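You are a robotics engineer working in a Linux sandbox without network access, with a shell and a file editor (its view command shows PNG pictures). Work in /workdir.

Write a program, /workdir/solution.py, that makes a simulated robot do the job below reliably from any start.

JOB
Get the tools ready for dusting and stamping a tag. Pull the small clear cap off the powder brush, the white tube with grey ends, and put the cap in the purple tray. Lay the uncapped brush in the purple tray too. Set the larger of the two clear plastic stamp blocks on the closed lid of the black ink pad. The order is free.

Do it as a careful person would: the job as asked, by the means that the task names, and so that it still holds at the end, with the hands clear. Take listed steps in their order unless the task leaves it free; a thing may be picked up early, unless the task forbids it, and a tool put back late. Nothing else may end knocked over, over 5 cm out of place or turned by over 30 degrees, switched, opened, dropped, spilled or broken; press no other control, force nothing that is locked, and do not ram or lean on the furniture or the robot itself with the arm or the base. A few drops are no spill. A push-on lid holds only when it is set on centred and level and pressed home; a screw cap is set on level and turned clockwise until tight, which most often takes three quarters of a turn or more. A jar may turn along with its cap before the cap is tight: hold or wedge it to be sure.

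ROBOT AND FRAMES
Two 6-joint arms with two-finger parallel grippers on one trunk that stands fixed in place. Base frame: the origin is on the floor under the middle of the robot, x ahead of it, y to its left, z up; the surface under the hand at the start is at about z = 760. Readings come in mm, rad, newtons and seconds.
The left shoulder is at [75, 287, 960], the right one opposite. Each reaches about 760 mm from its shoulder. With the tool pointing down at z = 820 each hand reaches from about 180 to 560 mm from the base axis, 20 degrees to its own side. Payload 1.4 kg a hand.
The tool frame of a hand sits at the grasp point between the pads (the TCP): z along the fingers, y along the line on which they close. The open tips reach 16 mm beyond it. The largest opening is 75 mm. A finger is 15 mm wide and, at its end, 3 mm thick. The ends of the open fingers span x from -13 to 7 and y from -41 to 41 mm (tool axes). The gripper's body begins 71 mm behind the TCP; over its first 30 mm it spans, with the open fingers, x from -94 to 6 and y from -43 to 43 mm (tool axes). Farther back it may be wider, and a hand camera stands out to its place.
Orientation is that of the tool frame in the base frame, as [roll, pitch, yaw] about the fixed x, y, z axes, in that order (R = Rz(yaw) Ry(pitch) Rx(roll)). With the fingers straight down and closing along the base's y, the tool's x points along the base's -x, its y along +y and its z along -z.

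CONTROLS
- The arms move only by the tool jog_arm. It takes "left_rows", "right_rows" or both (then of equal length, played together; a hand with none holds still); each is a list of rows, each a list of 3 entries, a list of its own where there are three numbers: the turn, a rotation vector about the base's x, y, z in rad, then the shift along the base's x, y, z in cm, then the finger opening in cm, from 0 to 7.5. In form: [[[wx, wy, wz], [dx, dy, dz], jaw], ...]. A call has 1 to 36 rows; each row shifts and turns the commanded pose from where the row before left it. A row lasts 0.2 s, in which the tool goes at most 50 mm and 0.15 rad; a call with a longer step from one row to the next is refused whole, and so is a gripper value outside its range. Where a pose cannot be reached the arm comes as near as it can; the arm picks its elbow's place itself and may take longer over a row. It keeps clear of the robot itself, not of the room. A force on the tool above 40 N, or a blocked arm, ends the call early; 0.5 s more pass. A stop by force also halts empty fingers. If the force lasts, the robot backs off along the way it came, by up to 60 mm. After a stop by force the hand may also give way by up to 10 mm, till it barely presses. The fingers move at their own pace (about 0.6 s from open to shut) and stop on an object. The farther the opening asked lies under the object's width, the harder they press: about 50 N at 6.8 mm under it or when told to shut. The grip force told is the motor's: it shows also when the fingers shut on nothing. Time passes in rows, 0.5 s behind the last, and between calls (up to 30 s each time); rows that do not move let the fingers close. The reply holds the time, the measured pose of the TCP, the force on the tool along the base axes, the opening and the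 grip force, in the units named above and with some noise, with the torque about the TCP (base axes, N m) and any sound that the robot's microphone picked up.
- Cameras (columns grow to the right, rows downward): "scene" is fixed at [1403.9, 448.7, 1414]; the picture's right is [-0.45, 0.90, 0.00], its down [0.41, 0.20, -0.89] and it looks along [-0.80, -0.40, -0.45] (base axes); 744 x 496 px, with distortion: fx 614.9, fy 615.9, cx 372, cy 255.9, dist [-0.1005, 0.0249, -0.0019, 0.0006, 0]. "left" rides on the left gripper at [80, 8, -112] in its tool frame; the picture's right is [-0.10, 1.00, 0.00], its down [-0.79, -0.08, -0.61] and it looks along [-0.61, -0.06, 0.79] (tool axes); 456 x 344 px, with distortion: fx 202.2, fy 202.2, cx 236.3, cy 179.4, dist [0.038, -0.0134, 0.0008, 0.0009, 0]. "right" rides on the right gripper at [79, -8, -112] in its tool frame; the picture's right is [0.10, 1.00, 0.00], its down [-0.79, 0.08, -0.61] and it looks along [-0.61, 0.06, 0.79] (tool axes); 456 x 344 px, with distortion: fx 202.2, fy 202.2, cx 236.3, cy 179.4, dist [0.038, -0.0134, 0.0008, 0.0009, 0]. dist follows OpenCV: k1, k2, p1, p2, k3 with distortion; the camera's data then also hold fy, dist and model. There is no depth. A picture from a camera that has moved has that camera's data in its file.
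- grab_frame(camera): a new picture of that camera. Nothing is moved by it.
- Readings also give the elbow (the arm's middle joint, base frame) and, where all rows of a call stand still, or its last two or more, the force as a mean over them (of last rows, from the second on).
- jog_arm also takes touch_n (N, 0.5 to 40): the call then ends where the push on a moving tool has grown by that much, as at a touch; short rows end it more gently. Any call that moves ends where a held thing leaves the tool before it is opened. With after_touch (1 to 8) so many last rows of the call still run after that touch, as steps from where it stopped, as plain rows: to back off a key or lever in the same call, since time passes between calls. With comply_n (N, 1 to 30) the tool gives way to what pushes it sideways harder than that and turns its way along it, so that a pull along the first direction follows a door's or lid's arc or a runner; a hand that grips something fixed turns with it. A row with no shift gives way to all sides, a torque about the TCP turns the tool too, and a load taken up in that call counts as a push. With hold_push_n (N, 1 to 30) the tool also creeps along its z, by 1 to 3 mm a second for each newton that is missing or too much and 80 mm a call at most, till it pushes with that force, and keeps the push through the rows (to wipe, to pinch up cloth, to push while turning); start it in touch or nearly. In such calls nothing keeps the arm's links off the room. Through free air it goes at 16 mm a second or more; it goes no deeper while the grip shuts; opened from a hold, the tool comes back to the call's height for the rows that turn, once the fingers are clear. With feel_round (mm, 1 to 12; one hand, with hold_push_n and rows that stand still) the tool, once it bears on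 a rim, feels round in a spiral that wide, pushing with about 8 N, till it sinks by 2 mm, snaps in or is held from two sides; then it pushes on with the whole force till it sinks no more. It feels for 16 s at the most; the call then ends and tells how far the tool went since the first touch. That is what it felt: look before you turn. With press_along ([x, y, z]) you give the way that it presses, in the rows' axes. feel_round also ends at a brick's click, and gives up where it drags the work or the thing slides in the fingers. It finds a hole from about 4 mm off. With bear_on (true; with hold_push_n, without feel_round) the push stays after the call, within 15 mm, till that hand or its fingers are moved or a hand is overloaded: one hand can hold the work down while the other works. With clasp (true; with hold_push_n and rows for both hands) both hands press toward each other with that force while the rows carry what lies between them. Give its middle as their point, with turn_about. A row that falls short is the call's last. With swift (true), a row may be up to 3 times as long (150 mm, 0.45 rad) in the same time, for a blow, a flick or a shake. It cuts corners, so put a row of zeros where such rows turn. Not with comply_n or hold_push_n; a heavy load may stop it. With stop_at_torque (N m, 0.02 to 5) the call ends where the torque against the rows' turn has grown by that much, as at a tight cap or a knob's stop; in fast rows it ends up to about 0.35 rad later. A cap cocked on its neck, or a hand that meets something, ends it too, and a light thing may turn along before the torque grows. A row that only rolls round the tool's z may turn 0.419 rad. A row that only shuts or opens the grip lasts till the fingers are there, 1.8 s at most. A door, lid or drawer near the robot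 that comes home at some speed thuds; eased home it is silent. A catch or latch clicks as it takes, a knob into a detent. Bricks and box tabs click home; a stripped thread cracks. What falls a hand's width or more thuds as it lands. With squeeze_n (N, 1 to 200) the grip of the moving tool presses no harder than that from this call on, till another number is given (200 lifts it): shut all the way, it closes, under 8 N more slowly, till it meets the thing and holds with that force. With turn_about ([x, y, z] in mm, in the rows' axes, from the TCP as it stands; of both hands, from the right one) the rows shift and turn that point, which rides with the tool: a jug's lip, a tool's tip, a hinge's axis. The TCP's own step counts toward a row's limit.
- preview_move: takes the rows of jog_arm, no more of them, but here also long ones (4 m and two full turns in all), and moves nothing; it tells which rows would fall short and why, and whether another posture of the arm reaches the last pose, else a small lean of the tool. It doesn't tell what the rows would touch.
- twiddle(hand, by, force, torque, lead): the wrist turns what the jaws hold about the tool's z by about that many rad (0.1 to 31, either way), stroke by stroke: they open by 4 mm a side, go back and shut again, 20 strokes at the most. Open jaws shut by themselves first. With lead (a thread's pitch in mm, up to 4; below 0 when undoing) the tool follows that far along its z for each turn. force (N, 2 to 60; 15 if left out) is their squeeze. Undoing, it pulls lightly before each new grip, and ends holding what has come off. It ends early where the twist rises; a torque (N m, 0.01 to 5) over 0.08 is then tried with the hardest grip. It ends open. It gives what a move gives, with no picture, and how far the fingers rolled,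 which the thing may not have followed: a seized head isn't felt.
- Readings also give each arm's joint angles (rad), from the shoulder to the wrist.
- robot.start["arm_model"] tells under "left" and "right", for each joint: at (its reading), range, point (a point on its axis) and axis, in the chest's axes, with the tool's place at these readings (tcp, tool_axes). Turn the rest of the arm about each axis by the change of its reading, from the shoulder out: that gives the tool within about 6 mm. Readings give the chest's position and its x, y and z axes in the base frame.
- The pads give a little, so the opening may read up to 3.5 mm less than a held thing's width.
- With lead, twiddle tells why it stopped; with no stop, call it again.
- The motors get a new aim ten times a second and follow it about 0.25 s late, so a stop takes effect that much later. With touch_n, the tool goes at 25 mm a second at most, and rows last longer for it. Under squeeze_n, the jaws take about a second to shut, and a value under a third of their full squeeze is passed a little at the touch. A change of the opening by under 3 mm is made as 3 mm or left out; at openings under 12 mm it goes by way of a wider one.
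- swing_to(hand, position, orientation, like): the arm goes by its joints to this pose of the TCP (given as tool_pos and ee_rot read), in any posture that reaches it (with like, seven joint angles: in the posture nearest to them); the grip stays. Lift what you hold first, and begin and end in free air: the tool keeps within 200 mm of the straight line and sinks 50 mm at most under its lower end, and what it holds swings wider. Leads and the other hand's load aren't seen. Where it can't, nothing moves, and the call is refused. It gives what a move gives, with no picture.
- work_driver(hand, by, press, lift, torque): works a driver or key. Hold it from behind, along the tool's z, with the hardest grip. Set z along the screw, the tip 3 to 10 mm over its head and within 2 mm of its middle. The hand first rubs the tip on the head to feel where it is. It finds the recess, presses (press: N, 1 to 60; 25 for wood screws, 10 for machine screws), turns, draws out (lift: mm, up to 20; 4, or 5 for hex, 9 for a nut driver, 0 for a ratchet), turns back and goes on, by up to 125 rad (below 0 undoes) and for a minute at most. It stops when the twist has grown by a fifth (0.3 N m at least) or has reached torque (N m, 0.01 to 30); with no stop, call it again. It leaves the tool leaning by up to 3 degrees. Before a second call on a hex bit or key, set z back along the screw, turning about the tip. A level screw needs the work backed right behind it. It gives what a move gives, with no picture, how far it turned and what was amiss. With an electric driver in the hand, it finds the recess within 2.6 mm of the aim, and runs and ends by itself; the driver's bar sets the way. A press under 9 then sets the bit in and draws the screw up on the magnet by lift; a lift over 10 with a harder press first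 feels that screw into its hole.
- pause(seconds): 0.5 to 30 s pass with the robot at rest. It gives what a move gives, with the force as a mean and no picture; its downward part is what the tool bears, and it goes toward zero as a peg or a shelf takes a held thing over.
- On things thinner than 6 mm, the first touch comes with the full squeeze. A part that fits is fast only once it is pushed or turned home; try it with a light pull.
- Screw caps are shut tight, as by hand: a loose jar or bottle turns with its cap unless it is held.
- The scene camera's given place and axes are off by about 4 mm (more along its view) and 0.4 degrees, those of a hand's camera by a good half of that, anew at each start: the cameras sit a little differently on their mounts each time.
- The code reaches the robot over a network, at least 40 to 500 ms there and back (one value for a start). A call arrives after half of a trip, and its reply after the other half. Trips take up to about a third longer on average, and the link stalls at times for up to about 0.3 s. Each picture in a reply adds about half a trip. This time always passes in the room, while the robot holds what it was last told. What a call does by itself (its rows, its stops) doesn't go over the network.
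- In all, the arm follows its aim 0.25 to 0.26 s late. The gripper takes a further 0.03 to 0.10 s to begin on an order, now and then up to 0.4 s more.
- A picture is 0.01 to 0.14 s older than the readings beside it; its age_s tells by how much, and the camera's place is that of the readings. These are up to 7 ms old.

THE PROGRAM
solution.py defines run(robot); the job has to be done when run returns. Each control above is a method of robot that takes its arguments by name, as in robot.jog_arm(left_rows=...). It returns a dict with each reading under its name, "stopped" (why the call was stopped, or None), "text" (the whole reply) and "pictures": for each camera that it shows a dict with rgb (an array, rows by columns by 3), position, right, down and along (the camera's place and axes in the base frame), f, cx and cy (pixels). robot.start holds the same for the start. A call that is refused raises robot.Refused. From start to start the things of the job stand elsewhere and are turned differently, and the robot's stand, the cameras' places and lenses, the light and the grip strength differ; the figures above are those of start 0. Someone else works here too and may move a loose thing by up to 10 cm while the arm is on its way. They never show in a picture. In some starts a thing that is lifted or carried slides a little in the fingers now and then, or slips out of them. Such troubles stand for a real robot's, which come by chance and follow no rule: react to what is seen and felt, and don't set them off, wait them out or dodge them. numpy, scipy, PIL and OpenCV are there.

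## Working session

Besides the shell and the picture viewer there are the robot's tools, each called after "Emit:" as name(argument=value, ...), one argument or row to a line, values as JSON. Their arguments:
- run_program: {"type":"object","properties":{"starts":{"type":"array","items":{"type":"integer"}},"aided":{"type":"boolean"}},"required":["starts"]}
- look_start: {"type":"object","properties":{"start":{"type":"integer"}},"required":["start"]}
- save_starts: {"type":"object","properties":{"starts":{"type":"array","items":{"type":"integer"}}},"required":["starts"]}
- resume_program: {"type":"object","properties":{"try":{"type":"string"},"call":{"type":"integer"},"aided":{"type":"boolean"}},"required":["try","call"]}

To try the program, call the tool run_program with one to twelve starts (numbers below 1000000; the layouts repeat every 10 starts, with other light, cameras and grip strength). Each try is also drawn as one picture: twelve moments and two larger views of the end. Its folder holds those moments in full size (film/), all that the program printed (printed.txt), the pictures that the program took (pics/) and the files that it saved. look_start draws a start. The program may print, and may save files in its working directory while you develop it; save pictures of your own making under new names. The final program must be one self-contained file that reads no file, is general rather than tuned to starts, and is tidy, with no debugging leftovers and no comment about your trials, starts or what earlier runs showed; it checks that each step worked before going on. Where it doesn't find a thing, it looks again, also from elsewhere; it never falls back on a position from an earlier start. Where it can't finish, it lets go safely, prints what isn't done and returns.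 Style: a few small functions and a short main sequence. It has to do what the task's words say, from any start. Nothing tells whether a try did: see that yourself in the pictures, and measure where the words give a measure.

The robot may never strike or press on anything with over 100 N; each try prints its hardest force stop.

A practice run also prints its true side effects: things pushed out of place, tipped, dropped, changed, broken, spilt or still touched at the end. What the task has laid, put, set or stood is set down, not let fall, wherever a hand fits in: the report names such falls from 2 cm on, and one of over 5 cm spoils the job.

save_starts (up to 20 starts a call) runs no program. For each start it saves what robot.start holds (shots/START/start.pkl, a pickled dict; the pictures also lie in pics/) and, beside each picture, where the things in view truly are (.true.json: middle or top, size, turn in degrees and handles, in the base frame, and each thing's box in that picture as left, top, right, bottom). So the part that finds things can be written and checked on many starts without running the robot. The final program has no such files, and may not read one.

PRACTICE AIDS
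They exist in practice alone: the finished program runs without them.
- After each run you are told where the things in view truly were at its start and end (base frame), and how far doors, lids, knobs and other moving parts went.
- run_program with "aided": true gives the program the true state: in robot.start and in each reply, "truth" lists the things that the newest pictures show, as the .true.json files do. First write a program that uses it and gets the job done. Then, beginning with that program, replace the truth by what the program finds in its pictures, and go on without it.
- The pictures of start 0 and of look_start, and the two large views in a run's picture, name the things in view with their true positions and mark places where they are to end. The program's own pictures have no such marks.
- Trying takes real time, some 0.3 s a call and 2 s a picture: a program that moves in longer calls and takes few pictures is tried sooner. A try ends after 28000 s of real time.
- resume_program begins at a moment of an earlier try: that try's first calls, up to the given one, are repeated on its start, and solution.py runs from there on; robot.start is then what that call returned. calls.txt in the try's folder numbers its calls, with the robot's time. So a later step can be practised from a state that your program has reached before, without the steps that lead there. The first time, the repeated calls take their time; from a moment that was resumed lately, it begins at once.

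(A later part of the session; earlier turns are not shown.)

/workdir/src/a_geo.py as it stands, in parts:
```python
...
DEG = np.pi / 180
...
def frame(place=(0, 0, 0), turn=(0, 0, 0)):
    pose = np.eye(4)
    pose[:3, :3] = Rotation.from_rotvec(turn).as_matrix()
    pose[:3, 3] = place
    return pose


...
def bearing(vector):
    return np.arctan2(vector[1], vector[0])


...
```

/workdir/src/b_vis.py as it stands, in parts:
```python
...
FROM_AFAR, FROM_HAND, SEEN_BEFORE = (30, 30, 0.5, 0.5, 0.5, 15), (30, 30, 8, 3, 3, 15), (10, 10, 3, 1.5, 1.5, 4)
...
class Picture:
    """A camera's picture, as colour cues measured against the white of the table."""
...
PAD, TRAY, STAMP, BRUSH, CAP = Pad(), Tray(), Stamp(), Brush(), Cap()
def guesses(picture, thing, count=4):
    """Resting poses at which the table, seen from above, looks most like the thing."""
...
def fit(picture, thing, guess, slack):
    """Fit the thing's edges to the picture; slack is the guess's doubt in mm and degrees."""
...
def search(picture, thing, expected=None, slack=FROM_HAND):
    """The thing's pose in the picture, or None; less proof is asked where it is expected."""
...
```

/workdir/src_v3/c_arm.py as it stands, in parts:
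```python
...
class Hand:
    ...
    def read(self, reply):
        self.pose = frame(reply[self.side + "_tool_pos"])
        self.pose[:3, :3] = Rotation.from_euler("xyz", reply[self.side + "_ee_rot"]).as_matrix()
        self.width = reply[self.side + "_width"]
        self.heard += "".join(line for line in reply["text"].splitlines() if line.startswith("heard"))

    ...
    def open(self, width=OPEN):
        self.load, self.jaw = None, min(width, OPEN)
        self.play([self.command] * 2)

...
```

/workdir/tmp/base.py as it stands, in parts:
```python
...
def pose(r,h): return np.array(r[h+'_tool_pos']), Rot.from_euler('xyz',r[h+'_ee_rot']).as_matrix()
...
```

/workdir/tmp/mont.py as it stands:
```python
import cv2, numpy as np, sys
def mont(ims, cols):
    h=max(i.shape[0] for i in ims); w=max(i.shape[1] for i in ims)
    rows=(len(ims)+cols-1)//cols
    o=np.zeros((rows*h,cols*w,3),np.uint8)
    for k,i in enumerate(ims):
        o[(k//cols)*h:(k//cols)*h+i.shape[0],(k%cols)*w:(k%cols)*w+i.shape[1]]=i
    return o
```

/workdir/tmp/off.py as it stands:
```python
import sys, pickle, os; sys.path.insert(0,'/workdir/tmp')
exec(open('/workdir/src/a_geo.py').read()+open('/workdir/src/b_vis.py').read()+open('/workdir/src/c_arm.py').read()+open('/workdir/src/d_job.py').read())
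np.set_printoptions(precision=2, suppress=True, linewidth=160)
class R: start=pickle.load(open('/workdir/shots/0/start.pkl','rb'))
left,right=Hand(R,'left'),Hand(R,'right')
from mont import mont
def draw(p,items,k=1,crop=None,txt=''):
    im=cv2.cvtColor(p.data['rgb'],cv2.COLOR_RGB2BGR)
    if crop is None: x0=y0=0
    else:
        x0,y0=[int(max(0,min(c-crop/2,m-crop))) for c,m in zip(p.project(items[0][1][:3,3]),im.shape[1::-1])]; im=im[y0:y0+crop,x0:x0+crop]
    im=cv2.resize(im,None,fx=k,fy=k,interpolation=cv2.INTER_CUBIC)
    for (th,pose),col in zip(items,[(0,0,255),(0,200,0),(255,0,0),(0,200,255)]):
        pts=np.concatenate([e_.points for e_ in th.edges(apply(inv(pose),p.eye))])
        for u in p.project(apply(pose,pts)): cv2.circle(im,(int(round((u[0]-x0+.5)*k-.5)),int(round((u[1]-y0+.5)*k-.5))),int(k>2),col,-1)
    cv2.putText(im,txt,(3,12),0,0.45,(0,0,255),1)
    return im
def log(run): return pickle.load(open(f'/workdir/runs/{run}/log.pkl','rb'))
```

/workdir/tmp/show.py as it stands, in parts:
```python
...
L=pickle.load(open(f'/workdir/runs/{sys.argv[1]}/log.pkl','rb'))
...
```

Emit:
run_program(
  starts=[40,41,42,43,44,45],
  aided=true,
)

```text
start 40: the program ran to its end; ended at 321 s after 196 calls; force stops 0; side effects: none; picture: runs/022_start40/film.png
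truly, at the start (base frame, mm): anti-static powder brush middle [472.0, -137.0, 776.0], turned -143.0 degrees; powder tray top [607.0, 162.0, 763.0], turned 84.0 degrees; large clear stamp middle [394.0, -18.0, 766.0], turned 178.0 degrees; ink pad lid middle [290.0, -191.0, 772.0], turned -135.0 degrees; gel pen middle [162.0, -621.0, 764.0], turned -137.0 degrees; heat tool cord middle [399.0, -616.0, 768.0]; tweezer arm middle [489.0, -485.0, 768.0], turned to -0.0 degrees (shut 0.0, open 4.0); cross-lock tweezers middle [507.0, -493.0, 770.0], turned -51.0 degrees; gel pen middle [226.0, -704.0, 764.0], turned -128.0 degrees; heat tool middle [539.0, -397.0, 792.0], turned -35.0 degrees; watermark ink pad middle [290.0, -191.0, 767.0], turned -135.0 degrees; heat tool switch middle [531.0, -357.0, 792.0], turned to -0.0 degrees (shut 0.0, open -22.0); card strip middle [35.0, -672.0, 760.0], turned -132.0 degrees; card strip middle [81.0, -718.0, 760.0], turned -137.0 degrees; wire stand middle [593.0, -435.0, 773.0], turned to -0.0 degrees (shut 0.0, open 62.0); brush cap middle [494.0, -187.0, 774.0], turned -143.0 degrees
truly, at the end (base frame, mm): anti-static powder brush middle [632.0, 152.0, 779.0], turned -34.0 degrees; powder tray top [608.0, 161.0, 763.0], turned 83.0 degrees; large clear stamp middle [287.0, -194.0, 784.0], turned -177.0 degrees; ink pad lid middle [290.0, -192.0, 772.0], turned -135.0 degrees; watermark ink pad middle [290.0, -192.0, 767.0], turned -135.0 degrees; heat tool switch middle [531.0, -357.0, 792.0], turned to -0.0 degrees (shut 0.0, open -22.0); heat tool middle [539.0, -397.0, 792.0], turned -35.0 degrees; tweezer arm middle [489.0, -485.0, 768.0], turned to -0.0 degrees (shut 0.0, open 4.0); cross-lock tweezers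 middle [507.0, -493.0, 770.0], turned -51.0 degrees; gel pen middle [162.0, -621.0, 764.0], turned -137.0 degrees; heat tool cord middle [399.0, -616.0, 768.0]; wire stand middle [593.0, -435.0, 773.0], turned to -0.0 degrees (shut 0.0, open 62.0); gel pen middle [226.0, -704.0, 764.0], turned -128.0 degrees; card strip middle [35.0, -672.0, 760.0], turned -132.0 degrees; card strip middle [81.0, -718.0, 760.0], turned -137.0 degrees; powder tray middle [608.0, 161.0, 770.0], turned 83.0 degrees
truly, parts that move: tweezer arm turns from 0 (shut) to 4 (open) degrees: -0 at the start, -0 to -0 on the way, -0 at the end; heat tool switch turns from 0 (shut) to -22 (open) degrees: -0 at the start, -0 to -0 on the way, -0 at the end; wire stand turns from 0 (shut) to 62 (open) degrees: -0 at the start, -0 to -0 on the way, -0 at the end; left powder box latch turns from 0 (shut) to 100 (open) degrees: -0 at the start, -0 to -0 on the way, -0 at the end; right powder box latch turns from 0 (shut) to 100 (open) degrees: -0 at the start, -0 to -0 on the way, -0 at the end
Setback while trying to set the large stamp on the ink pad: injected slip
Setback while trying to set the large stamp on the ink pad: the large stamp is not where it was
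Setback while trying to put the cap in the tray: injected slip
Setback while trying to put the cap in the tray: the left hand cannot reach there
Setback while trying to put the cap in the tray: the left hand cannot reach there
Setback while trying to put the cap in the tray: the left hand cannot reach there
Setback while trying to put the cap in the tray: the left hand cannot reach there
Setback while trying to put the cap in the tray: the left hand cannot reach there
NOT DONE: put the cap in the tray

start 41: the program ran to its end; ended at 437 s after 249 calls; force stops 0; side effects: none; picture: runs/022_start41/film.png
truly, at the start (base frame, mm): anti-static powder brush middle [542.0, -137.0, 776.0], turned -143.0 degrees; powder tray top [682.0, 103.0, 763.0], turned 21.0 degrees; large clear stamp middle [257.0, -128.0, 766.0], turned -96.0 degrees; ink pad lid middle [361.0, -191.0, 772.0], turned -135.0 degrees; gel pen middle [233.0, -621.0, 764.0], turned -137.0 degrees; gel pen middle [296.0, -704.0, 764.0], turned -128.0 degrees; card strip middle [106.0, -672.0, 760.0], turned -132.0 degrees; card strip middle [152.0, -718.0, 760.0], turned -137.0 degrees; heat tool cord middle [470.0, -616.0, 768.0]; tweezer arm middle [560.0, -485.0, 768.0], turned to -0.0 degrees (shut 0.0, open 4.0); watermark ink pad middle [361.0, -191.0, 767.0], turned -135.0 degrees; cross-lock tweezers middle [577.0, -493.0, 770.0], turned -51.0 degrees; punch lever middle [318.0, -855.0, 818.0], turned to -0.0 degrees (shut 0.0, open 18.0); circle punch middle [317.0, -854.0, 785.0], turned 135.0 degrees; heat tool middle [610.0, -397.0, 792.0], turned -35.0 degrees; heat tool switch middle [602.0, -357.0, 792.0], turned to -0.0 degrees (shut 0.0, open -22.0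)
truly, at the end (base frame, mm): anti-static powder brush middle [713.0, 77.0, 785.0], turned 115.0 degrees; powder tray top [688.0, 100.0, 763.0], turned 22.0 degrees; large clear stamp middle [356.0, -196.0, 784.0], turned -98.0 degrees; ink pad lid middle [361.0, -191.0, 772.0], turned -135.0 degrees; watermark ink pad middle [361.0, -191.0, 767.0], turned -135.0 degrees; gel pen middle [233.0, -621.0, 764.0], turned -137.0 degrees; heat tool cord middle [470.0, -616.0, 768.0]; tweezer arm middle [560.0, -485.0, 768.0], turned to -0.0 degrees (shut 0.0, open 4.0); cross-lock tweezers middle [577.0, -493.0, 770.0], turned -51.0 degrees; heat tool middle [610.0, -397.0, 792.0], turned -35.0 degrees; heat tool switch middle [602.0, -357.0, 792.0], turned to -0.0 degrees (shut 0.0, open -22.0); gel pen middle [296.0, -704.0, 764.0], turned -128.0 degrees; card strip middle [106.0, -672.0, 760.0], turned -132.0 degrees; card strip middle [152.0, -718.0, 760.0], turned -137.0 degrees; wire stand middle [663.0, -435.0, 773.0], turned to -0.0 degrees (shut 0.0, open 62.0)
truly, parts that move: tweezer arm turns from 0 (shut) to 4 (open) degrees: -0 at the start, -0 to -0 on the way, -0 at the end; punch lever turns from 0 (shut) to 18 (open) degrees: -0 at the start, -0 to -0 on the way, -0 at the end; heat tool switch turns from 0 (shut) to -22 (open) degrees: -0 at the start, -0 to -0 on the way, -0 at the end; wire stand turns from 0 (shut) to 62 (open) degrees: -0 at the start, -0 to -0 on the way, -0 at the end; right powder box latch turns from 0 (shut) to 100 (open) degrees: -0 at the start, -0 to -0 on the way, -0 at the end; left powder box latch turns from 0 (shut) to 100 (open) degrees: -0 at the start, -0 to -0 on the way, -0 at the end
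Setback while trying to set the large stamp on the ink pad: injected slip
Setback while trying to pull the cap off the brush: injected slip
Setback while trying to lay the brush in the tray: injected slip

start 42: the program ran to its end; ended at 212 s after 152 calls; force stops 0; side effects: none; picture: runs/022_start42/film.png
truly, at the start (base frame, mm): anti-static powder brush middle [542.0, -137.0, 776.0], turned -143.0 degrees; powder tray top [636.0, 232.0, 763.0], turned 42.0 degrees; large clear stamp middle [397.0, -76.0, 766.0], turned 100.0 degrees; ink pad lid middle [361.0, -191.0, 772.0], turned -135.0 degrees; gel pen middle [233.0, -621.0, 764.0], turned -137.0 degrees; gel pen middle [296.0, -705.0, 764.0], turned -128.0 degrees; heat tool cord middle [470.0, -616.0, 768.0]; card strip middle [106.0, -672.0, 760.0], turned -132.0 degrees; card strip middle [152.0, -718.0, 760.0], turned -137.0 degrees; watermark ink pad middle [361.0, -191.0, 767.0], turned -135.0 degrees; tweezer arm middle [560.0, -485.0, 768.0], turned to -0.0 degrees (shut 0.0, open 4.0); cross-lock tweezers middle [577.0, -493.0, 770.0], turned -51.0 degrees; powder tray middle [636.0, 232.0, 770.0], turned 42.0 degrees; heat tool middle [610.0, -397.0, 792.0], turned -35.0 degrees; heat tool switch middle [602.0, -357.0, 792.0], turned to -0.0 degrees (shut 0.0, open -22.0); punch lever middle [318.0, -855.0, 818.0], turned to -0.0 degrees (shut 0.0, open 18.0)
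truly, at the end (base frame, mm): anti-static powder brush middle [653.0, 224.0, 779.0], turned -25.0 degrees; powder tray top [636.0, 234.0, 763.0], turned 42.0 degrees; large clear stamp middle [357.0, -190.0, 784.0], turned 102.0 degrees; ink pad lid middle [361.0, -189.0, 772.0], turned -135.0 degrees; watermark ink pad middle [361.0, -189.0, 767.0], turned -135.0 degrees; gel pen middle [233.0, -621.0, 764.0], turned -137.0 degrees; tweezer arm middle [560.0, -485.0, 768.0], turned to -0.0 degrees (shut 0.0, open 4.0); heat tool cord middle [470.0, -616.0, 768.0]; cross-lock tweezers middle [577.0, -493.0, 770.0], turned -51.0 degrees; heat tool middle [610.0, -397.0, 792.0], turned -35.0 degrees; heat tool switch middle [602.0, -357.0, 792.0], turned to -0.0 degrees (shut 0.0, open -22.0); gel pen middle [296.0, -705.0, 764.0], turned -128.0 degrees; card strip middle [106.0, -672.0, 760.0], turned -132.0 degrees; brush cap middle [586.0, 214.0, 778.0], turned -21.0 degrees; card strip middle [152.0, -718.0, 760.0], turned -137.0 degrees; wire stand middle [663.0, -435.0, 773.0], turned to -0.0 degrees (shut 0.0, open 62.0)
truly, parts that move: tweezer arm turns from 0 (shut) to 4 (open) degrees: -0 at the start, -0 to -0 on the way, -0 at the end; heat tool switch turns from 0 (shut) to -22 (open) degrees: -0 at the start, -0 to -0 on the way, -0 at the end; punch lever turns from 0 (shut) to 18 (open) degrees: -0 at the start, -0 to -0 on the way, -0 at the end; wire stand turns from 0 (shut) to 62 (open) degrees: -0 at the start, -0 to -0 on the way, -0 at the end; right powder box latch turns from 0 (shut) to 100 (open) degrees: -0 at the start, -0 to -0 on the way, -0 at the end; left powder box latch turns from 0 (shut) to 100 (open) degrees: -0 at the start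, -0 to -0 on the way, -0 at the end

start 43: the program ran to its end; ended at 463 s after 273 calls; force stops 0; side effects: anti-static powder brush was let fall 3 cm into its place; picture: runs/022_start43/film.png
truly, at the start (base frame, mm): anti-static powder brush middle [472.0, -137.0, 776.0], turned -143.0 degrees; powder tray top [532.0, 168.0, 763.0], turned -21.0 degrees; large clear stamp middle [369.0, 47.0, 766.0], turned -142.0 degrees; ink pad lid middle [290.0, -191.0, 772.0], turned -135.0 degrees; gel pen middle [162.0, -621.0, 764.0], turned -137.0 degrees; heat tool cord middle [399.0, -616.0, 768.0]; powder tray middle [532.0, 168.0, 770.0], turned -21.0 degrees; tweezer arm middle [489.0, -485.0, 768.0], turned to -0.0 degrees (shut 0.0, open 4.0); cross-lock tweezers middle [507.0, -493.0, 770.0], turned -51.0 degrees; gel pen middle [226.0, -705.0, 764.0], turned -128.0 degrees; heat tool middle [539.0, -397.0, 792.0], turned -35.0 degrees; heat tool switch middle [531.0, -357.0, 792.0], turned to -0.0 degrees (shut 0.0, open -22.0); watermark ink pad middle [290.0, -191.0, 767.0], turned -135.0 degrees; card strip middle [35.0, -672.0, 760.0], turned -132.0 degrees; card strip middle [81.0, -718.0, 760.0], turned -137.0 degrees; wire stand middle [593.0, -435.0, 773.0], turned to -0.0 degrees (shut 0.0, open 62.0)
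truly, at the end (base frame, mm): anti-static powder brush middle [523.0, 189.0, 785.0], turned -109.0 degrees; powder tray top [532.0, 168.0, 763.0], turned -21.0 degrees; large clear stamp middle [286.0, -187.0, 784.0], turned -140.0 degrees; ink pad lid middle [290.0, -191.0, 772.0], turned -135.0 degrees; watermark ink pad middle [290.0, -191.0, 767.0], turned -135.0 degrees; tweezer arm middle [489.0, -485.0, 768.0], turned to -0.0 degrees (shut 0.0, open 4.0); heat tool middle [539.0, -397.0, 792.0], turned -35.0 degrees; heat tool switch middle [531.0, -357.0, 792.0], turned to -0.0 degrees (shut 0.0, open -22.0); cross-lock tweezers middle [507.0, -493.0, 770.0], turned -51.0 degrees; gel pen middle [162.0, -621.0, 764.0], turned -137.0 degrees; heat tool cord middle [399.0, -616.0, 768.0]; wire stand middle [593.0, -435.0, 773.0], turned to -0.0 degrees (shut 0.0, open 62.0); powder tray middle [532.0, 168.0, 770.0], turned -21.0 degrees; gel pen middle [226.0, -705.0, 764.0], turned -128.0 degrees; brush cap middle [304.0, -33.0, 770.0], turned -60.0 degrees; card strip middle [35.0, -672.0, 760.0], turned -132.0 degrees
truly, parts that move: tweezer arm turns from 0 (shut) to 4 (open) degrees: -0 at the start, -0 to -0 on the way, -0 at the end; heat tool switch turns from 0 (shut) to -22 (open) degrees: -0 at the start, -0 to -0 on the way, -0 at the end; wire stand turns from 0 (shut) to 62 (open) degrees: -0 at the start, -0 to -0 on the way, -0 at the end; left powder box latch turns from 0 (shut) to 100 (open) degrees: -0 at the start, -0 to -0 on the way, -0 at the end; right powder box latch turns from 0 (shut) to 100 (open) degrees: -0 at the start, -0 to -0 on the way, -0 at the end
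Setback while trying to set the large stamp on the ink pad: injected slip
Setback while trying to put the cap in the tray: injected slip
Setback while trying to put the cap in the tray: the cap has moved
Setback while trying to put the cap in the tray: the cap has moved
Setback while trying to put the cap in the tray: the cap has moved
Setback while trying to put the cap in the tray: the cap has moved
Setback while trying to put the cap in the tray: the cap has moved
NOT DONE: put the cap in the tray
Setback while trying to lay the brush in the tray: the right hand stopped in row 1 (right hand): the held thing left the tool; the commanded pose is now the measured one
Setback while trying to lay the brush in the tray: injected slip

start 44: the program ran to its end; ended at 223 s after 136 calls; force stops 0; side effects: none; picture: runs/022_start44/film.png
truly, at the start (base frame, mm): anti-static powder brush middle [542.0, -66.0, 776.0], turned -143.0 degrees; powder tray top [662.0, 228.0, 763.0], turned 59.0 degrees; large clear stamp middle [392.0, 82.0, 766.0], turned 131.0 degrees; ink pad lid middle [361.0, -120.0, 772.0], turned -135.0 degrees; watermark ink pad middle [361.0, -120.0, 767.0], turned -135.0 degrees; brush cap middle [565.0, -116.0, 774.0], turned -143.0 degrees; heat tool switch middle [602.0, -286.0, 792.0], turned to -0.0 degrees (shut 0.0, open -22.0); heat tool middle [610.0, -326.0, 792.0], turned -35.0 degrees; tweezer arm middle [560.0, -414.0, 768.0], turned to -0.0 degrees (shut 0.0, open 4.0); cross-lock tweezers middle [577.0, -422.0, 770.0], turned -51.0 degrees
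truly, at the end (base frame, mm): anti-static powder brush middle [507.0, -57.0, 775.0], turned -19.0 degrees; powder tray top [662.0, 228.0, 763.0], turned 59.0 degrees; large clear stamp middle [353.0, -124.0, 784.0], turned 130.0 degrees; ink pad lid middle [361.0, -120.0, 772.0], turned -135.0 degrees; gel pen middle [233.0, -550.0, 764.0], turned -137.0 degrees; heat tool cord middle [470.0, -545.0, 768.0]; gel pen middle [296.0, -634.0, 764.0], turned -128.0 degrees; watermark ink pad middle [361.0, -120.0, 767.0], turned -135.0 degrees; card strip middle [106.0, -601.0, 760.0], turned -132.0 degrees; tweezer arm middle [560.0, -414.0, 768.0], turned to -0.0 degrees (shut 0.0, open 4.0); card strip middle [152.0, -647.0, 760.0], turned -137.0 degrees; cross-lock tweezers middle [577.0, -422.0, 770.0], turned -51.0 degrees; heat tool middle [610.0, -326.0, 792.0], turned -35.0 degrees; heat tool switch middle [602.0, -286.0, 792.0], turned to -0.0 degrees (shut 0.0, open -22.0); brush cap middle [495.0, -110.0, 771.0], turned -19.0 degrees; punch lever middle [318.0, -785.0, 818.0], turned to -0.0 degrees (shut 0.0, open 18.0)
truly, parts that move: heat tool switch turns from 0 (shut) to -22 (open) degrees: -0 at the start, -0 to -0 on the way, -0 at the end; tweezer arm turns from 0 (shut) to 4 (open) degrees: -0 at the start, -0 to -0 on the way, -0 at the end; punch lever turns from 0 (shut) to 18 (open) degrees: -0 at the start, -0 to -0 on the way, -0 at the end; right powder box latch turns from 0 (shut) to 100 (open) degrees: -0 at the start, -0 to -0 on the way, -0 at the end; left powder box latch turns from 0 (shut) to 100 (open) degrees: -0 at the start, -0 to -0 on the way, -0 at the end; wire stand turns from 0 (shut) to 62 (open) degrees: -0 at the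 start, -0 to -0 on the way, -0 at the end
Setback while trying to set the large stamp on the ink pad: injected slip
Setback while trying to pull the cap off the brush: injected slip
Setback while trying to pull the cap off the brush: the right hand missed the brush
Setback while trying to pull the cap off the brush: the left hand cannot reach there
Setback while trying to pull the cap off the brush: the left hand cannot reach there
Setback while trying to pull the cap off the brush: the left hand cannot reach there
Setback while trying to pull the cap off the brush: the left hand cannot reach there
NOT DONE: pull the cap off the brush
NOT DONE: put the cap and the brush in the tray

start 45: the program ran to its end; ended at 278 s after 192 calls; force stops 0; side effects: none; picture: runs/022_start45/film.png
truly, at the start (base frame, mm): anti-static powder brush middle [472.0, -66.0, 776.0], turned -143.0 degrees; powder tray top [540.0, 130.0, 763.0], turned 162.0 degrees; large clear stamp middle [267.0, 26.0, 766.0], turned -31.0 degrees; ink pad lid middle [290.0, -120.0, 772.0], turned -135.0 degrees; watermark ink pad middle [290.0, -120.0, 767.0], turned -135.0 degrees; brush cap middle [494.0, -116.0, 774.0], turned -143.0 degrees; powder tray middle [540.0, 130.0, 770.0], turned 162.0 degrees; heat tool switch middle [531.0, -286.0, 792.0], turned to -0.0 degrees (shut 0.0, open -22.0); heat tool middle [539.0, -326.0, 792.0], turned -35.0 degrees; cross-lock tweezers middle [507.0, -422.0, 770.0], turned -51.0 degrees; tweezer arm middle [489.0, -414.0, 768.0], turned to -0.0 degrees (shut 0.0, open 4.0); wire stand middle [593.0, -364.0, 773.0], turned to -0.0 degrees (shut 0.0, open 62.0); craft mat middle [672.0, -247.0, 761.0], turned -135.0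 degrees; right powder box latch middle [712.0, -168.0, 811.0], turned to -0.0 degrees (shut 0.0, open 100.0)
truly, at the end (base frame, mm): anti-static powder brush middle [541.0, 152.0, 779.0], turned 78.0 degrees; powder tray top [543.0, 129.0, 763.0], turned 163.0 degrees; large clear stamp middle [285.0, -117.0, 784.0], turned -36.0 degrees; ink pad lid middle [290.0, -117.0, 772.0], turned -135.0 degrees; gel pen middle [162.0, -550.0, 764.0], turned -137.0 degrees; heat tool cord middle [399.0, -545.0, 768.0]; tweezer arm middle [489.0, -414.0, 768.0], turned to -0.0 degrees (shut 0.0, open 4.0); cross-lock tweezers middle [507.0, -422.0, 770.0], turned -51.0 degrees; heat tool middle [539.0, -326.0, 792.0], turned -35.0 degrees; heat tool switch middle [531.0, -286.0, 792.0], turned to -0.0 degrees (shut 0.0, open -22.0); watermark ink pad middle [290.0, -117.0, 767.0], turned -135.0 degrees; gel pen middle [226.0, -634.0, 764.0], turned -128.0 degrees; wire stand middle [593.0, -364.0, 773.0], turned to -0.0 degrees (shut 0.0, open 62.0); card strip middle [35.0, -601.0, 760.0], turned -132.0 degrees; card strip middle [81.0, -647.0, 760.0], turned -137.0 degrees; brush cap middle [492.0, 118.0, 774.0], turned 43.0 degrees
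truly, parts that move: heat tool switch turns from 0 (shut) to -22 (open) degrees: -0 at the start, -0 to -0 on the way, -0 at the end; tweezer arm turns from 0 (shut) to 4 (open) degrees: -0 at the start, -0 to -0 on the way, -0 at the end; wire stand turns from 0 (shut) to 62 (open) degrees: -0 at the start, -0 to -0 on the way, -0 at the end; right powder box latch turns from 0 (shut) to 100 (open) degrees: -0 at the start, -0 to -0 on the way, -0 at the end; left powder box latch turns from 0 (shut) to 100 (open) degrees: -0 at the start, -0 to -0 on the way, -0 at the end; punch lever turns from 0 (shut) to 18 (open) degrees: -0 at the start, -0 to -0 on the way, -0 at the end
Setback while trying to set the large stamp on the ink pad: the large stamp is not where it was
Setback while trying to put the cap in the tray: injected slip
```

```bash
cd /workdir && python tmp/sumr.py 022 | cut -c1-170
```

```text
== 022_start40 [195 t311 p34
   [25 t45 p3] INJECT ('large stamp', 'right') [ 347. -112.  833.] set_stamp/approach/travel
   [34 t65 p6] search right large stamp None 0.00 
   [34 t65 p6] SETBACK the large stamp is not where it was set_stamp/fetch/pick/see
   [38 t76 p8] LIES large stamp False [[92.0, 2.0, -2.0]]
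   [41 t84 p9] search right ink pad [ 295. -172.  756.] 0.43 [ -9.7  -1.3 -12.1]
   [121 t206 p24] INJECT ('cap', 'left') [500.  50. 898.] stow_cap/approach/travel
   [128 t223 p25] SETBACK the left hand cannot reach there stow_cap/fetch/pick_anyhow/pick/approach/travel/refuse
   [130 t226 p25] SETBACK the left hand cannot reach there stow_cap/fetch/pick_anyhow/pick/approach/travel/refuse
   [132 t228 p25] SETBACK the left hand cannot reach there stow_cap/fetch/pick_anyhow/pick/approach/travel/refuse
   [134 t231 p25] SETBACK the left hand cannot reach there stow_cap/fetch/pick_anyhow/pick/approach/travel/refuse
   [136 t234 p25] SETBACK the left hand cannot reach there stow_cap/fetch/pick_anyhow/pick/approach/travel/refuse
   [155 t267 p27] search left brush [376. -51. 772.] 0.88 [ -3.4 -35.2  -3.6]
   grips 59.3 61.2 30.7 19.2 30.5 | touch -1.3 -0.1 -3.1 | lies  [[-5, 2, -2]]  [[55, -33, 2], [-54, -24, 2]]
== 022_start41 [248 t427 p44
   [17 t40 p3] INJECT ('large stamp', 'right') [ 254. -134.  822.] set_stamp/fetch/pick/move
   [95 t172 p17] INJECT ('brush', 'right') [434. -79. 865.] uncap/offer_brush/travel
   [202 t356 p36] INJECT ('brush', 'left') [540.  10. 834.] stow_brush/approach/travel
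   grips 63.1 59.4 30.6 30.6 20.0 31.2 31.0 | touch 1.3 2.3 -5.9 9.9 | lies  [[-6, -0, -2]]  [[-54, 26, -3]]  [[-49, -29, 2], [61, -30, 2]]
== 022_start42 [151 t206 p27
   grips 59.2 30.7 20.1 31.0 | touch 2.6 3.3 -0.3 -0.1 | lies  [[-1, 2, -2]]  [[-50, 24, -3]]  [[-54, -20, 2], [56, -19, 2]]
== 022_start43 [272 t456 p53
   [24 t42 p3] INJECT ('large stamp', 'right') [372.  35. 821.] set_stamp/approach/travel
   [76 t123 p13] search right brush [ 465. -136.  771.] 0.97 [-45.7  -7.   -5. ]
   [130 t202 p22] INJECT ('cap', 'left') [408.  29. 925.] stow_cap/approach/travel
   [136 t218 p23] search scene cap None 0.00 
   [141 t230 p25] search left cap [318. -20. 736.] 0.56 [  3.2  14.  -35.1]
   [148 t237 p27] SETBACK the cap has moved stow_cap/fetch/pick/approach
   [160 t261 p30] SETBACK the cap has moved stow_cap/fetch/pick/approach
   [167 t280 p31] search left cap [316. -20. 743.] 0.49 [ 10.4  14.3 -28.3]
   [179 t292 p34] SETBACK the cap has moved stow_cap/fetch/pick/approach
   [190 t315 p37] SETBACK the cap has moved stow_cap/fetch/pick/approach
   [197 t334 p38] search left cap [319. -26. 726.] 0.59 [  0.1  -5.1 -44.9]
   [209 t346 p41] SETBACK the cap has moved stow_cap/fetch/pick/approach
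   [220 t371 p42] STOP jog_arm stopped in row 1 (right hand): the held thing left the tool stow_brush/fetch/put_aside/put/move/_play2 [('271.7, 382.1, 950.9', '75.0'), ('
   [228 t391 p44] search left brush None 0.00 
   [263 t440 p51] INJECT ('brush', 'left') [555. 177. 824.] stow_brush/put/move
   grips 60.8 61.0 29.0 19.1 30.7 | touch 0.5 | lies  [[0, 3, -2]]  [[-43, -18, 2], [67, -18, 2]]
== 022_start44 [136 t222 p26
   [6 t18 p1] search right large stamp [389. 102. 779.] 0.85 [14.9 29.5 12.5]
   [24 t46 p4] INJECT ('large stamp', 'right') [394.  48. 831.] set_stamp/approach/travel
   [31 t60 p6] search right large stamp [396.  58. 776.] 0.86 [17.2 31.4  9.1]
   [99 t143 p17] INJECT ('brush', 'right') [502. -40. 865.] uncap/offer_brush/travel
   [106 t157 p19] search right brush [ 396. -313.  794.] 0.44 [-5.5  9.  18. ]
   [110 t165 p21] search right brush [ 393. -306.  789.] 0.41 [-2.   2.1 -3.5]
   [117 t177 p21] SETBACK the right hand missed the brush uncap/offer_brush/fetch/pick/_grip2/grip
   [125 t192 p23] search right brush None 0.00 
   [127 t196 p24] search right brush None 0.00 
   [129 t200 p25] search right brush None 0.00 
   [132 t211 p26] SETBACK the left hand cannot reach there uncap/offer_brush/fetch/pick_anyhow/pick/approach/travel/refuse
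   [134 t217 p26] SETBACK the left hand cannot reach there uncap/offer_brush/fetch/pick_anyhow/pick/approach/travel/refuse
   [135 t220 p26] SETBACK the left hand cannot reach there uncap/offer_brush/fetch/pick_anyhow/pick/approach/travel/refuse
   [136 t222 p26] SETBACK the left hand cannot reach there uncap/offer_brush/fetch/pick_anyhow/pick/approach/travel/refuse
   grips 61.3 59.1 30.2 0.0 | touch 6. | lies  [[-9, -0, -2]]
== 022_start45 [191 t272 p36
   [8 t20 p2] search right large stamp None 0.00 
   [8 t20 p2] SETBACK the large stamp is not where it was set_stamp/fetch/pick/see
   [14 t33 p4] LIES large stamp False [[31.0, 107.0, -2.0]]
   [93 t145 p20] INJECT ('cap', 'left') [451.  79. 900.] stow_cap/approach/travel
   [99 t160 p21] search scene cap None 0.00 
   grips 60.5 29.9 20.2 19.3 29.7 | touch 1.2 0.5 -3.1 -0.2 | lies  [[-2, 3, -2]]  [[-45, -25, -3]]  [[55, 26, 2], [-55, 18, 2]]
```

```bash
cd /workdir && cat > tmp/tr.py <<'E'
"""python tmp/tr.py RUN first last : notes between pictures, with the truth"""
import sys,pickle,re
r,a,b=sys.argv[1],int(sys.argv[2]),int(sys.argv[3]); L=pickle.load(open(f'/workdir/runs/{r}/log.pkl','rb')); last={}
for l in open(f'/workdir/runs/{r}/notes.txt'):
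    p=int(re.search(r' p(-?\d+)\]',l).group(1))
    if a<=p<=b:
        T={t['name'].split()[-1]:(t['centre'],t['yaw'],t['tilt']) for t in L[p]['truth'] or [] if t['name'] in('brush cap','large clear stamp','anti-static powder brush')}
        new={k:v for k,v in T.items() if last.get(k)!=v}; last.update(T)
        print(l.rstrip()[:170],*(['   TRUE',str(new).replace('.0','')] if new else []))
E
python tmp/tr.py 022_start40 24 25 | head -4; python tmp/tr.py 022_start43 23 28;  python tmp/tr.py 022_start43 42 45; python tmp/tr.py 022_start44 17 26 | head -14;python tmp/tr.py 022_start45 0 4
python tmp/show.py 022_start43 "[24,25,26,27]" 4 a 0.8; python tmp/show.py 022_start44 "[18,19,23,26]" 4 b 0.8;  python tmp/show.py 022_start45 "[1,2,3,4]" 4 c 0.8; python tmp/show.py 022_start40 "[5,6,8,25]" 4 d 0.8; python -c "
import cv2,numpy as np
cv2.imwrite('tmp/m0.png',np.vstack([cv2.imread(f'tmp/{n}.png') for n in 'abcd']))"
```

```text
[109 t184 p24] refit left brush 0.82 [-0.8  2.  -0.1] 1 deg    TRUE {'brush': ([428, -53, 855], -38, 43), 'stamp': ([287, -194, 784], -177, 0), 'cap': ([423, -16, 895], -38, 43)}
[110 t185 p24] pregrip left lag [ 1.1 -1.3 -2.8] strain 0.00 pitch/roll [-74.  -5.] in tool [ 0.6 -0.5 14.4]
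[112 t190 p24] grip left cap 19.2
[113 t193 p24] SOUND ['heard: pop']
[136 t218 p23] search scene cap None 0.00    TRUE {'brush': ([258, -381, 940], 94, 91), 'stamp': ([286, -187, 784], -140, 0), 'cap': ([304, -33, 770], -60, 90)}
[138 t224 p24] search left cap [315. -34. 766.] 0.79
[141 t230 p25] search left cap [318. -20. 736.] 0.56 [  3.2  14.  -35.1]    TRUE {'brush': ([257, -381, 940], 94, 91)}
[143 t232 p26] search left cap [327. -28. 718.] 0.78 [  9.   -7.6 -17.8]
[148 t237 p27] search left cap [334. -24. 698.] 0.82 [  6.1   3.8 -20.4]
[148 t237 p27] SETBACK the cap has moved stow_cap/place/fetch/pick/approach
[155 t256 p28] search left cap [313. -29. 748.] 0.58 [-20.1  -5.1 -23.4]    TRUE {'brush': ([255, -381, 940], 94, 90)}
[215 t359 p42] refit right brush 0.72 [-0.5  1.4  1.7] 1 deg    TRUE {'brush': ([254, -382, 940], 92, 90), 'stamp': ([286, -187, 784], -140, 0), 'cap': ([304, -33, 770], -60, 90)}
[220 t371 p42] STOP jog_arm stopped in row 1 (right hand): the held thing left the tool; the commanded pose is now the measured one stow_brush/place/fetch/put_aside/put/m
[220 t371 p42] SETBACK the right hand stopped in row 1 (right hand): the held thing left the tool; the commanded pose is now the measured one stow_brush/place/fetch/put_a
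[226 t384 p43] search scene brush [487.   7. 776.] 0.55    TRUE {'brush': ([451, -2, 775], -161, 95)}
[228 t391 p44] search left brush None 0.00
[230 t395 p45] search left brush [461.  -1. 772.] 0.67
[95 t134 p17] refit right brush 0.76 [-1.7  5.4 -4.9] 6 deg    TRUE {'brush': ([542, -65, 823], -139, 93), 'stamp': ([353, -124, 784], 130, 0), 'cap': ([564, -115, 820], -139, 93)}
[98 t140 p17] SOUND ['heard: thud']
[99 t143 p17] INJECT ('brush', 'right') [502. -40. 865.] uncap/offer_brush/travel
[99 t143 p17] SETBACK injected slip uncap/offer_brush/travel/_play2
[103 t150 p18] search scene brush [ 401. -322.  776.] 0.64    TRUE {'brush': ([507, -57, 775], -19, 94), 'cap': ([495, -110, 771], -19, 94)}
[106 t157 p19] search right brush [ 396. -313.  794.] 0.44 [-5.5  9.  18. ]
[108 t161 p20] search right brush [ 395. -308.  793.] 0.45 [-1.3  4.3 -1.2]
[110 t165 p21] search right brush [ 393. -306.  789.] 0.41 [-2.   2.1 -3.5]
[115 t173 p21] pregrip right lag [-5.3 -2.4 -5.9] strain 0.00 pitch/roll [-2. -2.] in tool [11.3 -0.2  8.3]
[117 t177 p21] SETBACK the right hand missed the brush uncap/offer_brush/fetch/pick/_grip2/grip
[117 t177 p21] grip right brush 0.0
[123 t186 p22] search scene brush [ 401. -322.  776.] 0.60
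[125 t192 p23] search right brush None 0.00
[127 t196 p24] search right brush None 0.00
[3 t8 p0] search scene large stamp [272.  34. 766.] 0.89    TRUE {'brush': ([472, -66, 776], -143, 93), 'stamp': ([267, 26, 766], -31, 0), 'cap': ([494, -116, 774], -143, 93)}
[3 t8 p0] search scene ink pad [ 298. -108.  768.] 0.93
[3 t8 p0] search scene brush [491. -47. 776.] 0.66
[3 t8 p0] search scene tray [545. 138. 774.] 0.62
[6 t18 p1] search right large stamp [260.  27. 775.] 0.75 [-11.3  -7.3   8.5]
[8 t20 p2] search right large stamp None 0.00    TRUE {'stamp': ([238, -23, 766], -31, 0)}
[8 t20 p2] SETBACK the large stamp is not where it was set_stamp/place/fetch/pick/approach/see/miss
[12 t28 p3] search scene large stamp [244. -16. 766.] 0.80
[14 t33 p4] search right ink pad [ 282. -119.  762.] 0.50 [-16.6 -11.2  -7. ]
[14 t33 p4] search right large stamp [233. -19. 765.] 0.90 [-10.3  -3.6  -1.9]
[14 t33 p4] LIES large stamp False [[31.0, 107.0, -2.0]]
54
27
37
35
```

View /workdir/tmp/m0.png

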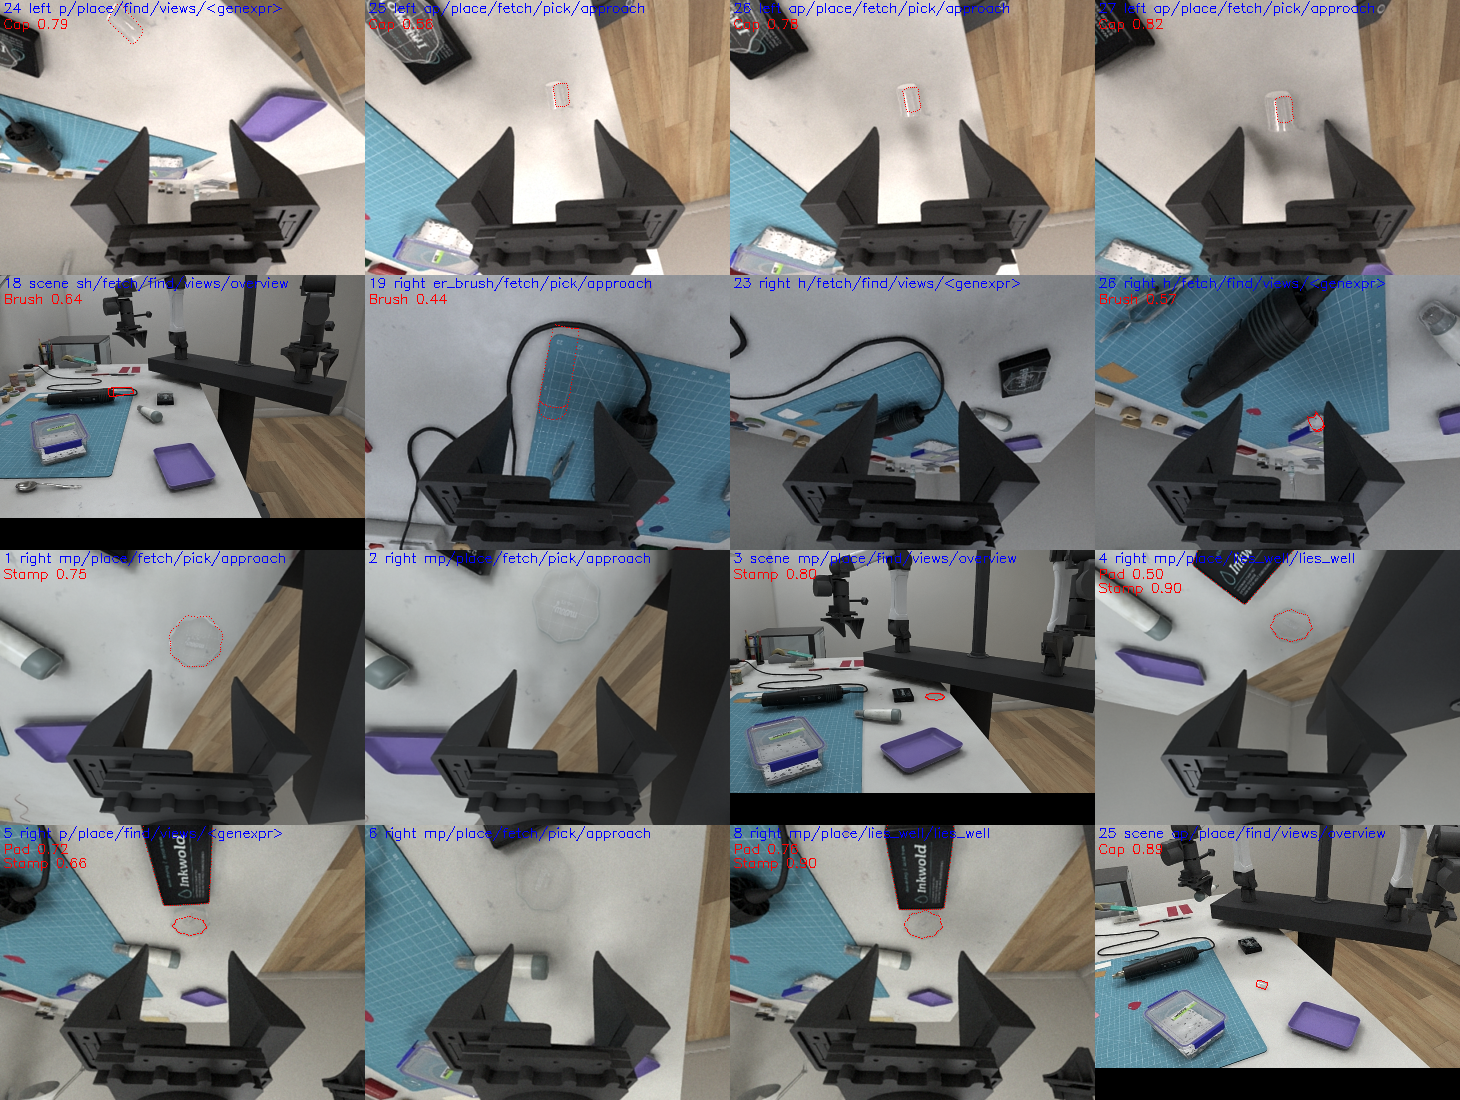

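```bash
cd /workdir && python - <<'E'
exec(open('tmp/off.py').read())
ims=[]
for r,i in ('022_start45',2),('022_start40',6):
    e=log(r)[i]; p=Picture(e['data'],480,FROM_HAND); print(r,[(n,None if q is None else q[:3,3].round(),None if g is None else g[:3,3].round()) for n,g,q,s in e['result']],[t['centre'] for t in e['truth'] if 'large' in t['name']])
    print([(n,q[:3,3].round(),round(s,2)) for n,g,q,s in e['fits'] if n=='Stamp'])
    print([(round(float(l),2),g[:3,3]) for l,g in guesses(p,STAMP)])
    ims+=[cv2.cvtColor(np.uint8(np.clip(p.glass*100+100,0,255)),cv2.COLOR_GRAY2BGR)]
e=log('022_start44')[18]; p=Picture(e['data'])
print([(round(float(l),2),g[:2,3].tolist(),round(bearing(g[:3,0])/DEG)) for l,g in guesses(p,BRUSH,14)])
s=fit(p,BRUSH,frame((512,-50,776),-103*DEG*Z),FROM_AFAR); print(s.support,s.pose[:3,3])
ims.append(cv2.resize(draw(p,[(BRUSH,s.pose)],3,114),(456,344)))
cv2.imwrite('tmp/m0.png',mont(ims,3))
E
```

```text
022_start45 [('Stamp', None, array([260.,  27., 775.]))] [[238.0, -23.0, 766.0]]
[('Stamp', array([256.,  34., 775.]), np.float32(0.13)), ('Stamp', array([236.,  29., 807.]), np.float32(0.08)), ('Stamp', array([237.,  32., 798.]), np.float32(0.1)), ('Stamp', array([244.,  47., 749.]), np.float32(0.16)), ('Stamp', array([238.,  45., 757.]), np.float32(0.14)), ('Stamp', array([240.,  44., 759.]), np.float32(0.14)), ('Stamp', array([476.,  -2., 764.]), np.float32(0.19)), ('Stamp', array([471.,  -4., 762.]), np.float32(0.3)), ('Stamp', array([473.,   0., 770.]), np.float32(0.08))]
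[(0.23, array([462.5,   2.5, 766.5])), (0.18, array([460. ,   2.5, 766.5])), (0.14, array([462.5,   2.5, 766.5]))]
022_start40 [('Stamp', None, array([390., -77., 766.]))] [[350.0, -127.0, 766.0]]
[('Stamp', array([395., -78., 762.]), np.float32(0.16)), ('Stamp', array([402., -92., 797.]), np.float32(0.33)), ('Stamp', array([401., -91., 794.]), np.float32(0.23)), ('Stamp', array([417., -82., 769.]), np.float32(0.32)), ('Stamp', array([407., -88., 783.]), np.float32(0.25)), ('Stamp', array([402., -91., 793.]), np.float32(0.34)), ('Stamp', array([480., -97., 762.]), np.float32(0.39)), ('Stamp', array([482., -96., 760.]), np.float32(0.4)), ('Stamp', array([466., -93., 775.]), np.float32(0.27))]
[(0.19, array([475. , -90. , 766.5])), (0.18, array([475. , -90. , 766.5])), (0.17, array([475. , -90. , 766.5]))]
[(0.76, [415.0, -327.5], 136), (0.75, [497.5, -75.0], -104), (0.72, [412.5, -330.0], 144), (0.68, [495.0, -72.5], -96), (0.64, [450.0, -25.0], -160), (0.56, [445.0, -27.5], -168), (0.54, [450.0, -35.0], -152), (0.52, [415.0, -325.0], 152), (0.5, [452.5, -45.0], -144), (0.49, [390.0, -182.5], -64), (0.48, [415.0, -332.5], 128), (0.44, [497.5, -70.0], -88), (0.43, [497.5, -72.5], -112), (0.43, [390.0, -182.5], -56)]
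0.45013008 [503.13 -63.05 776.03]
```

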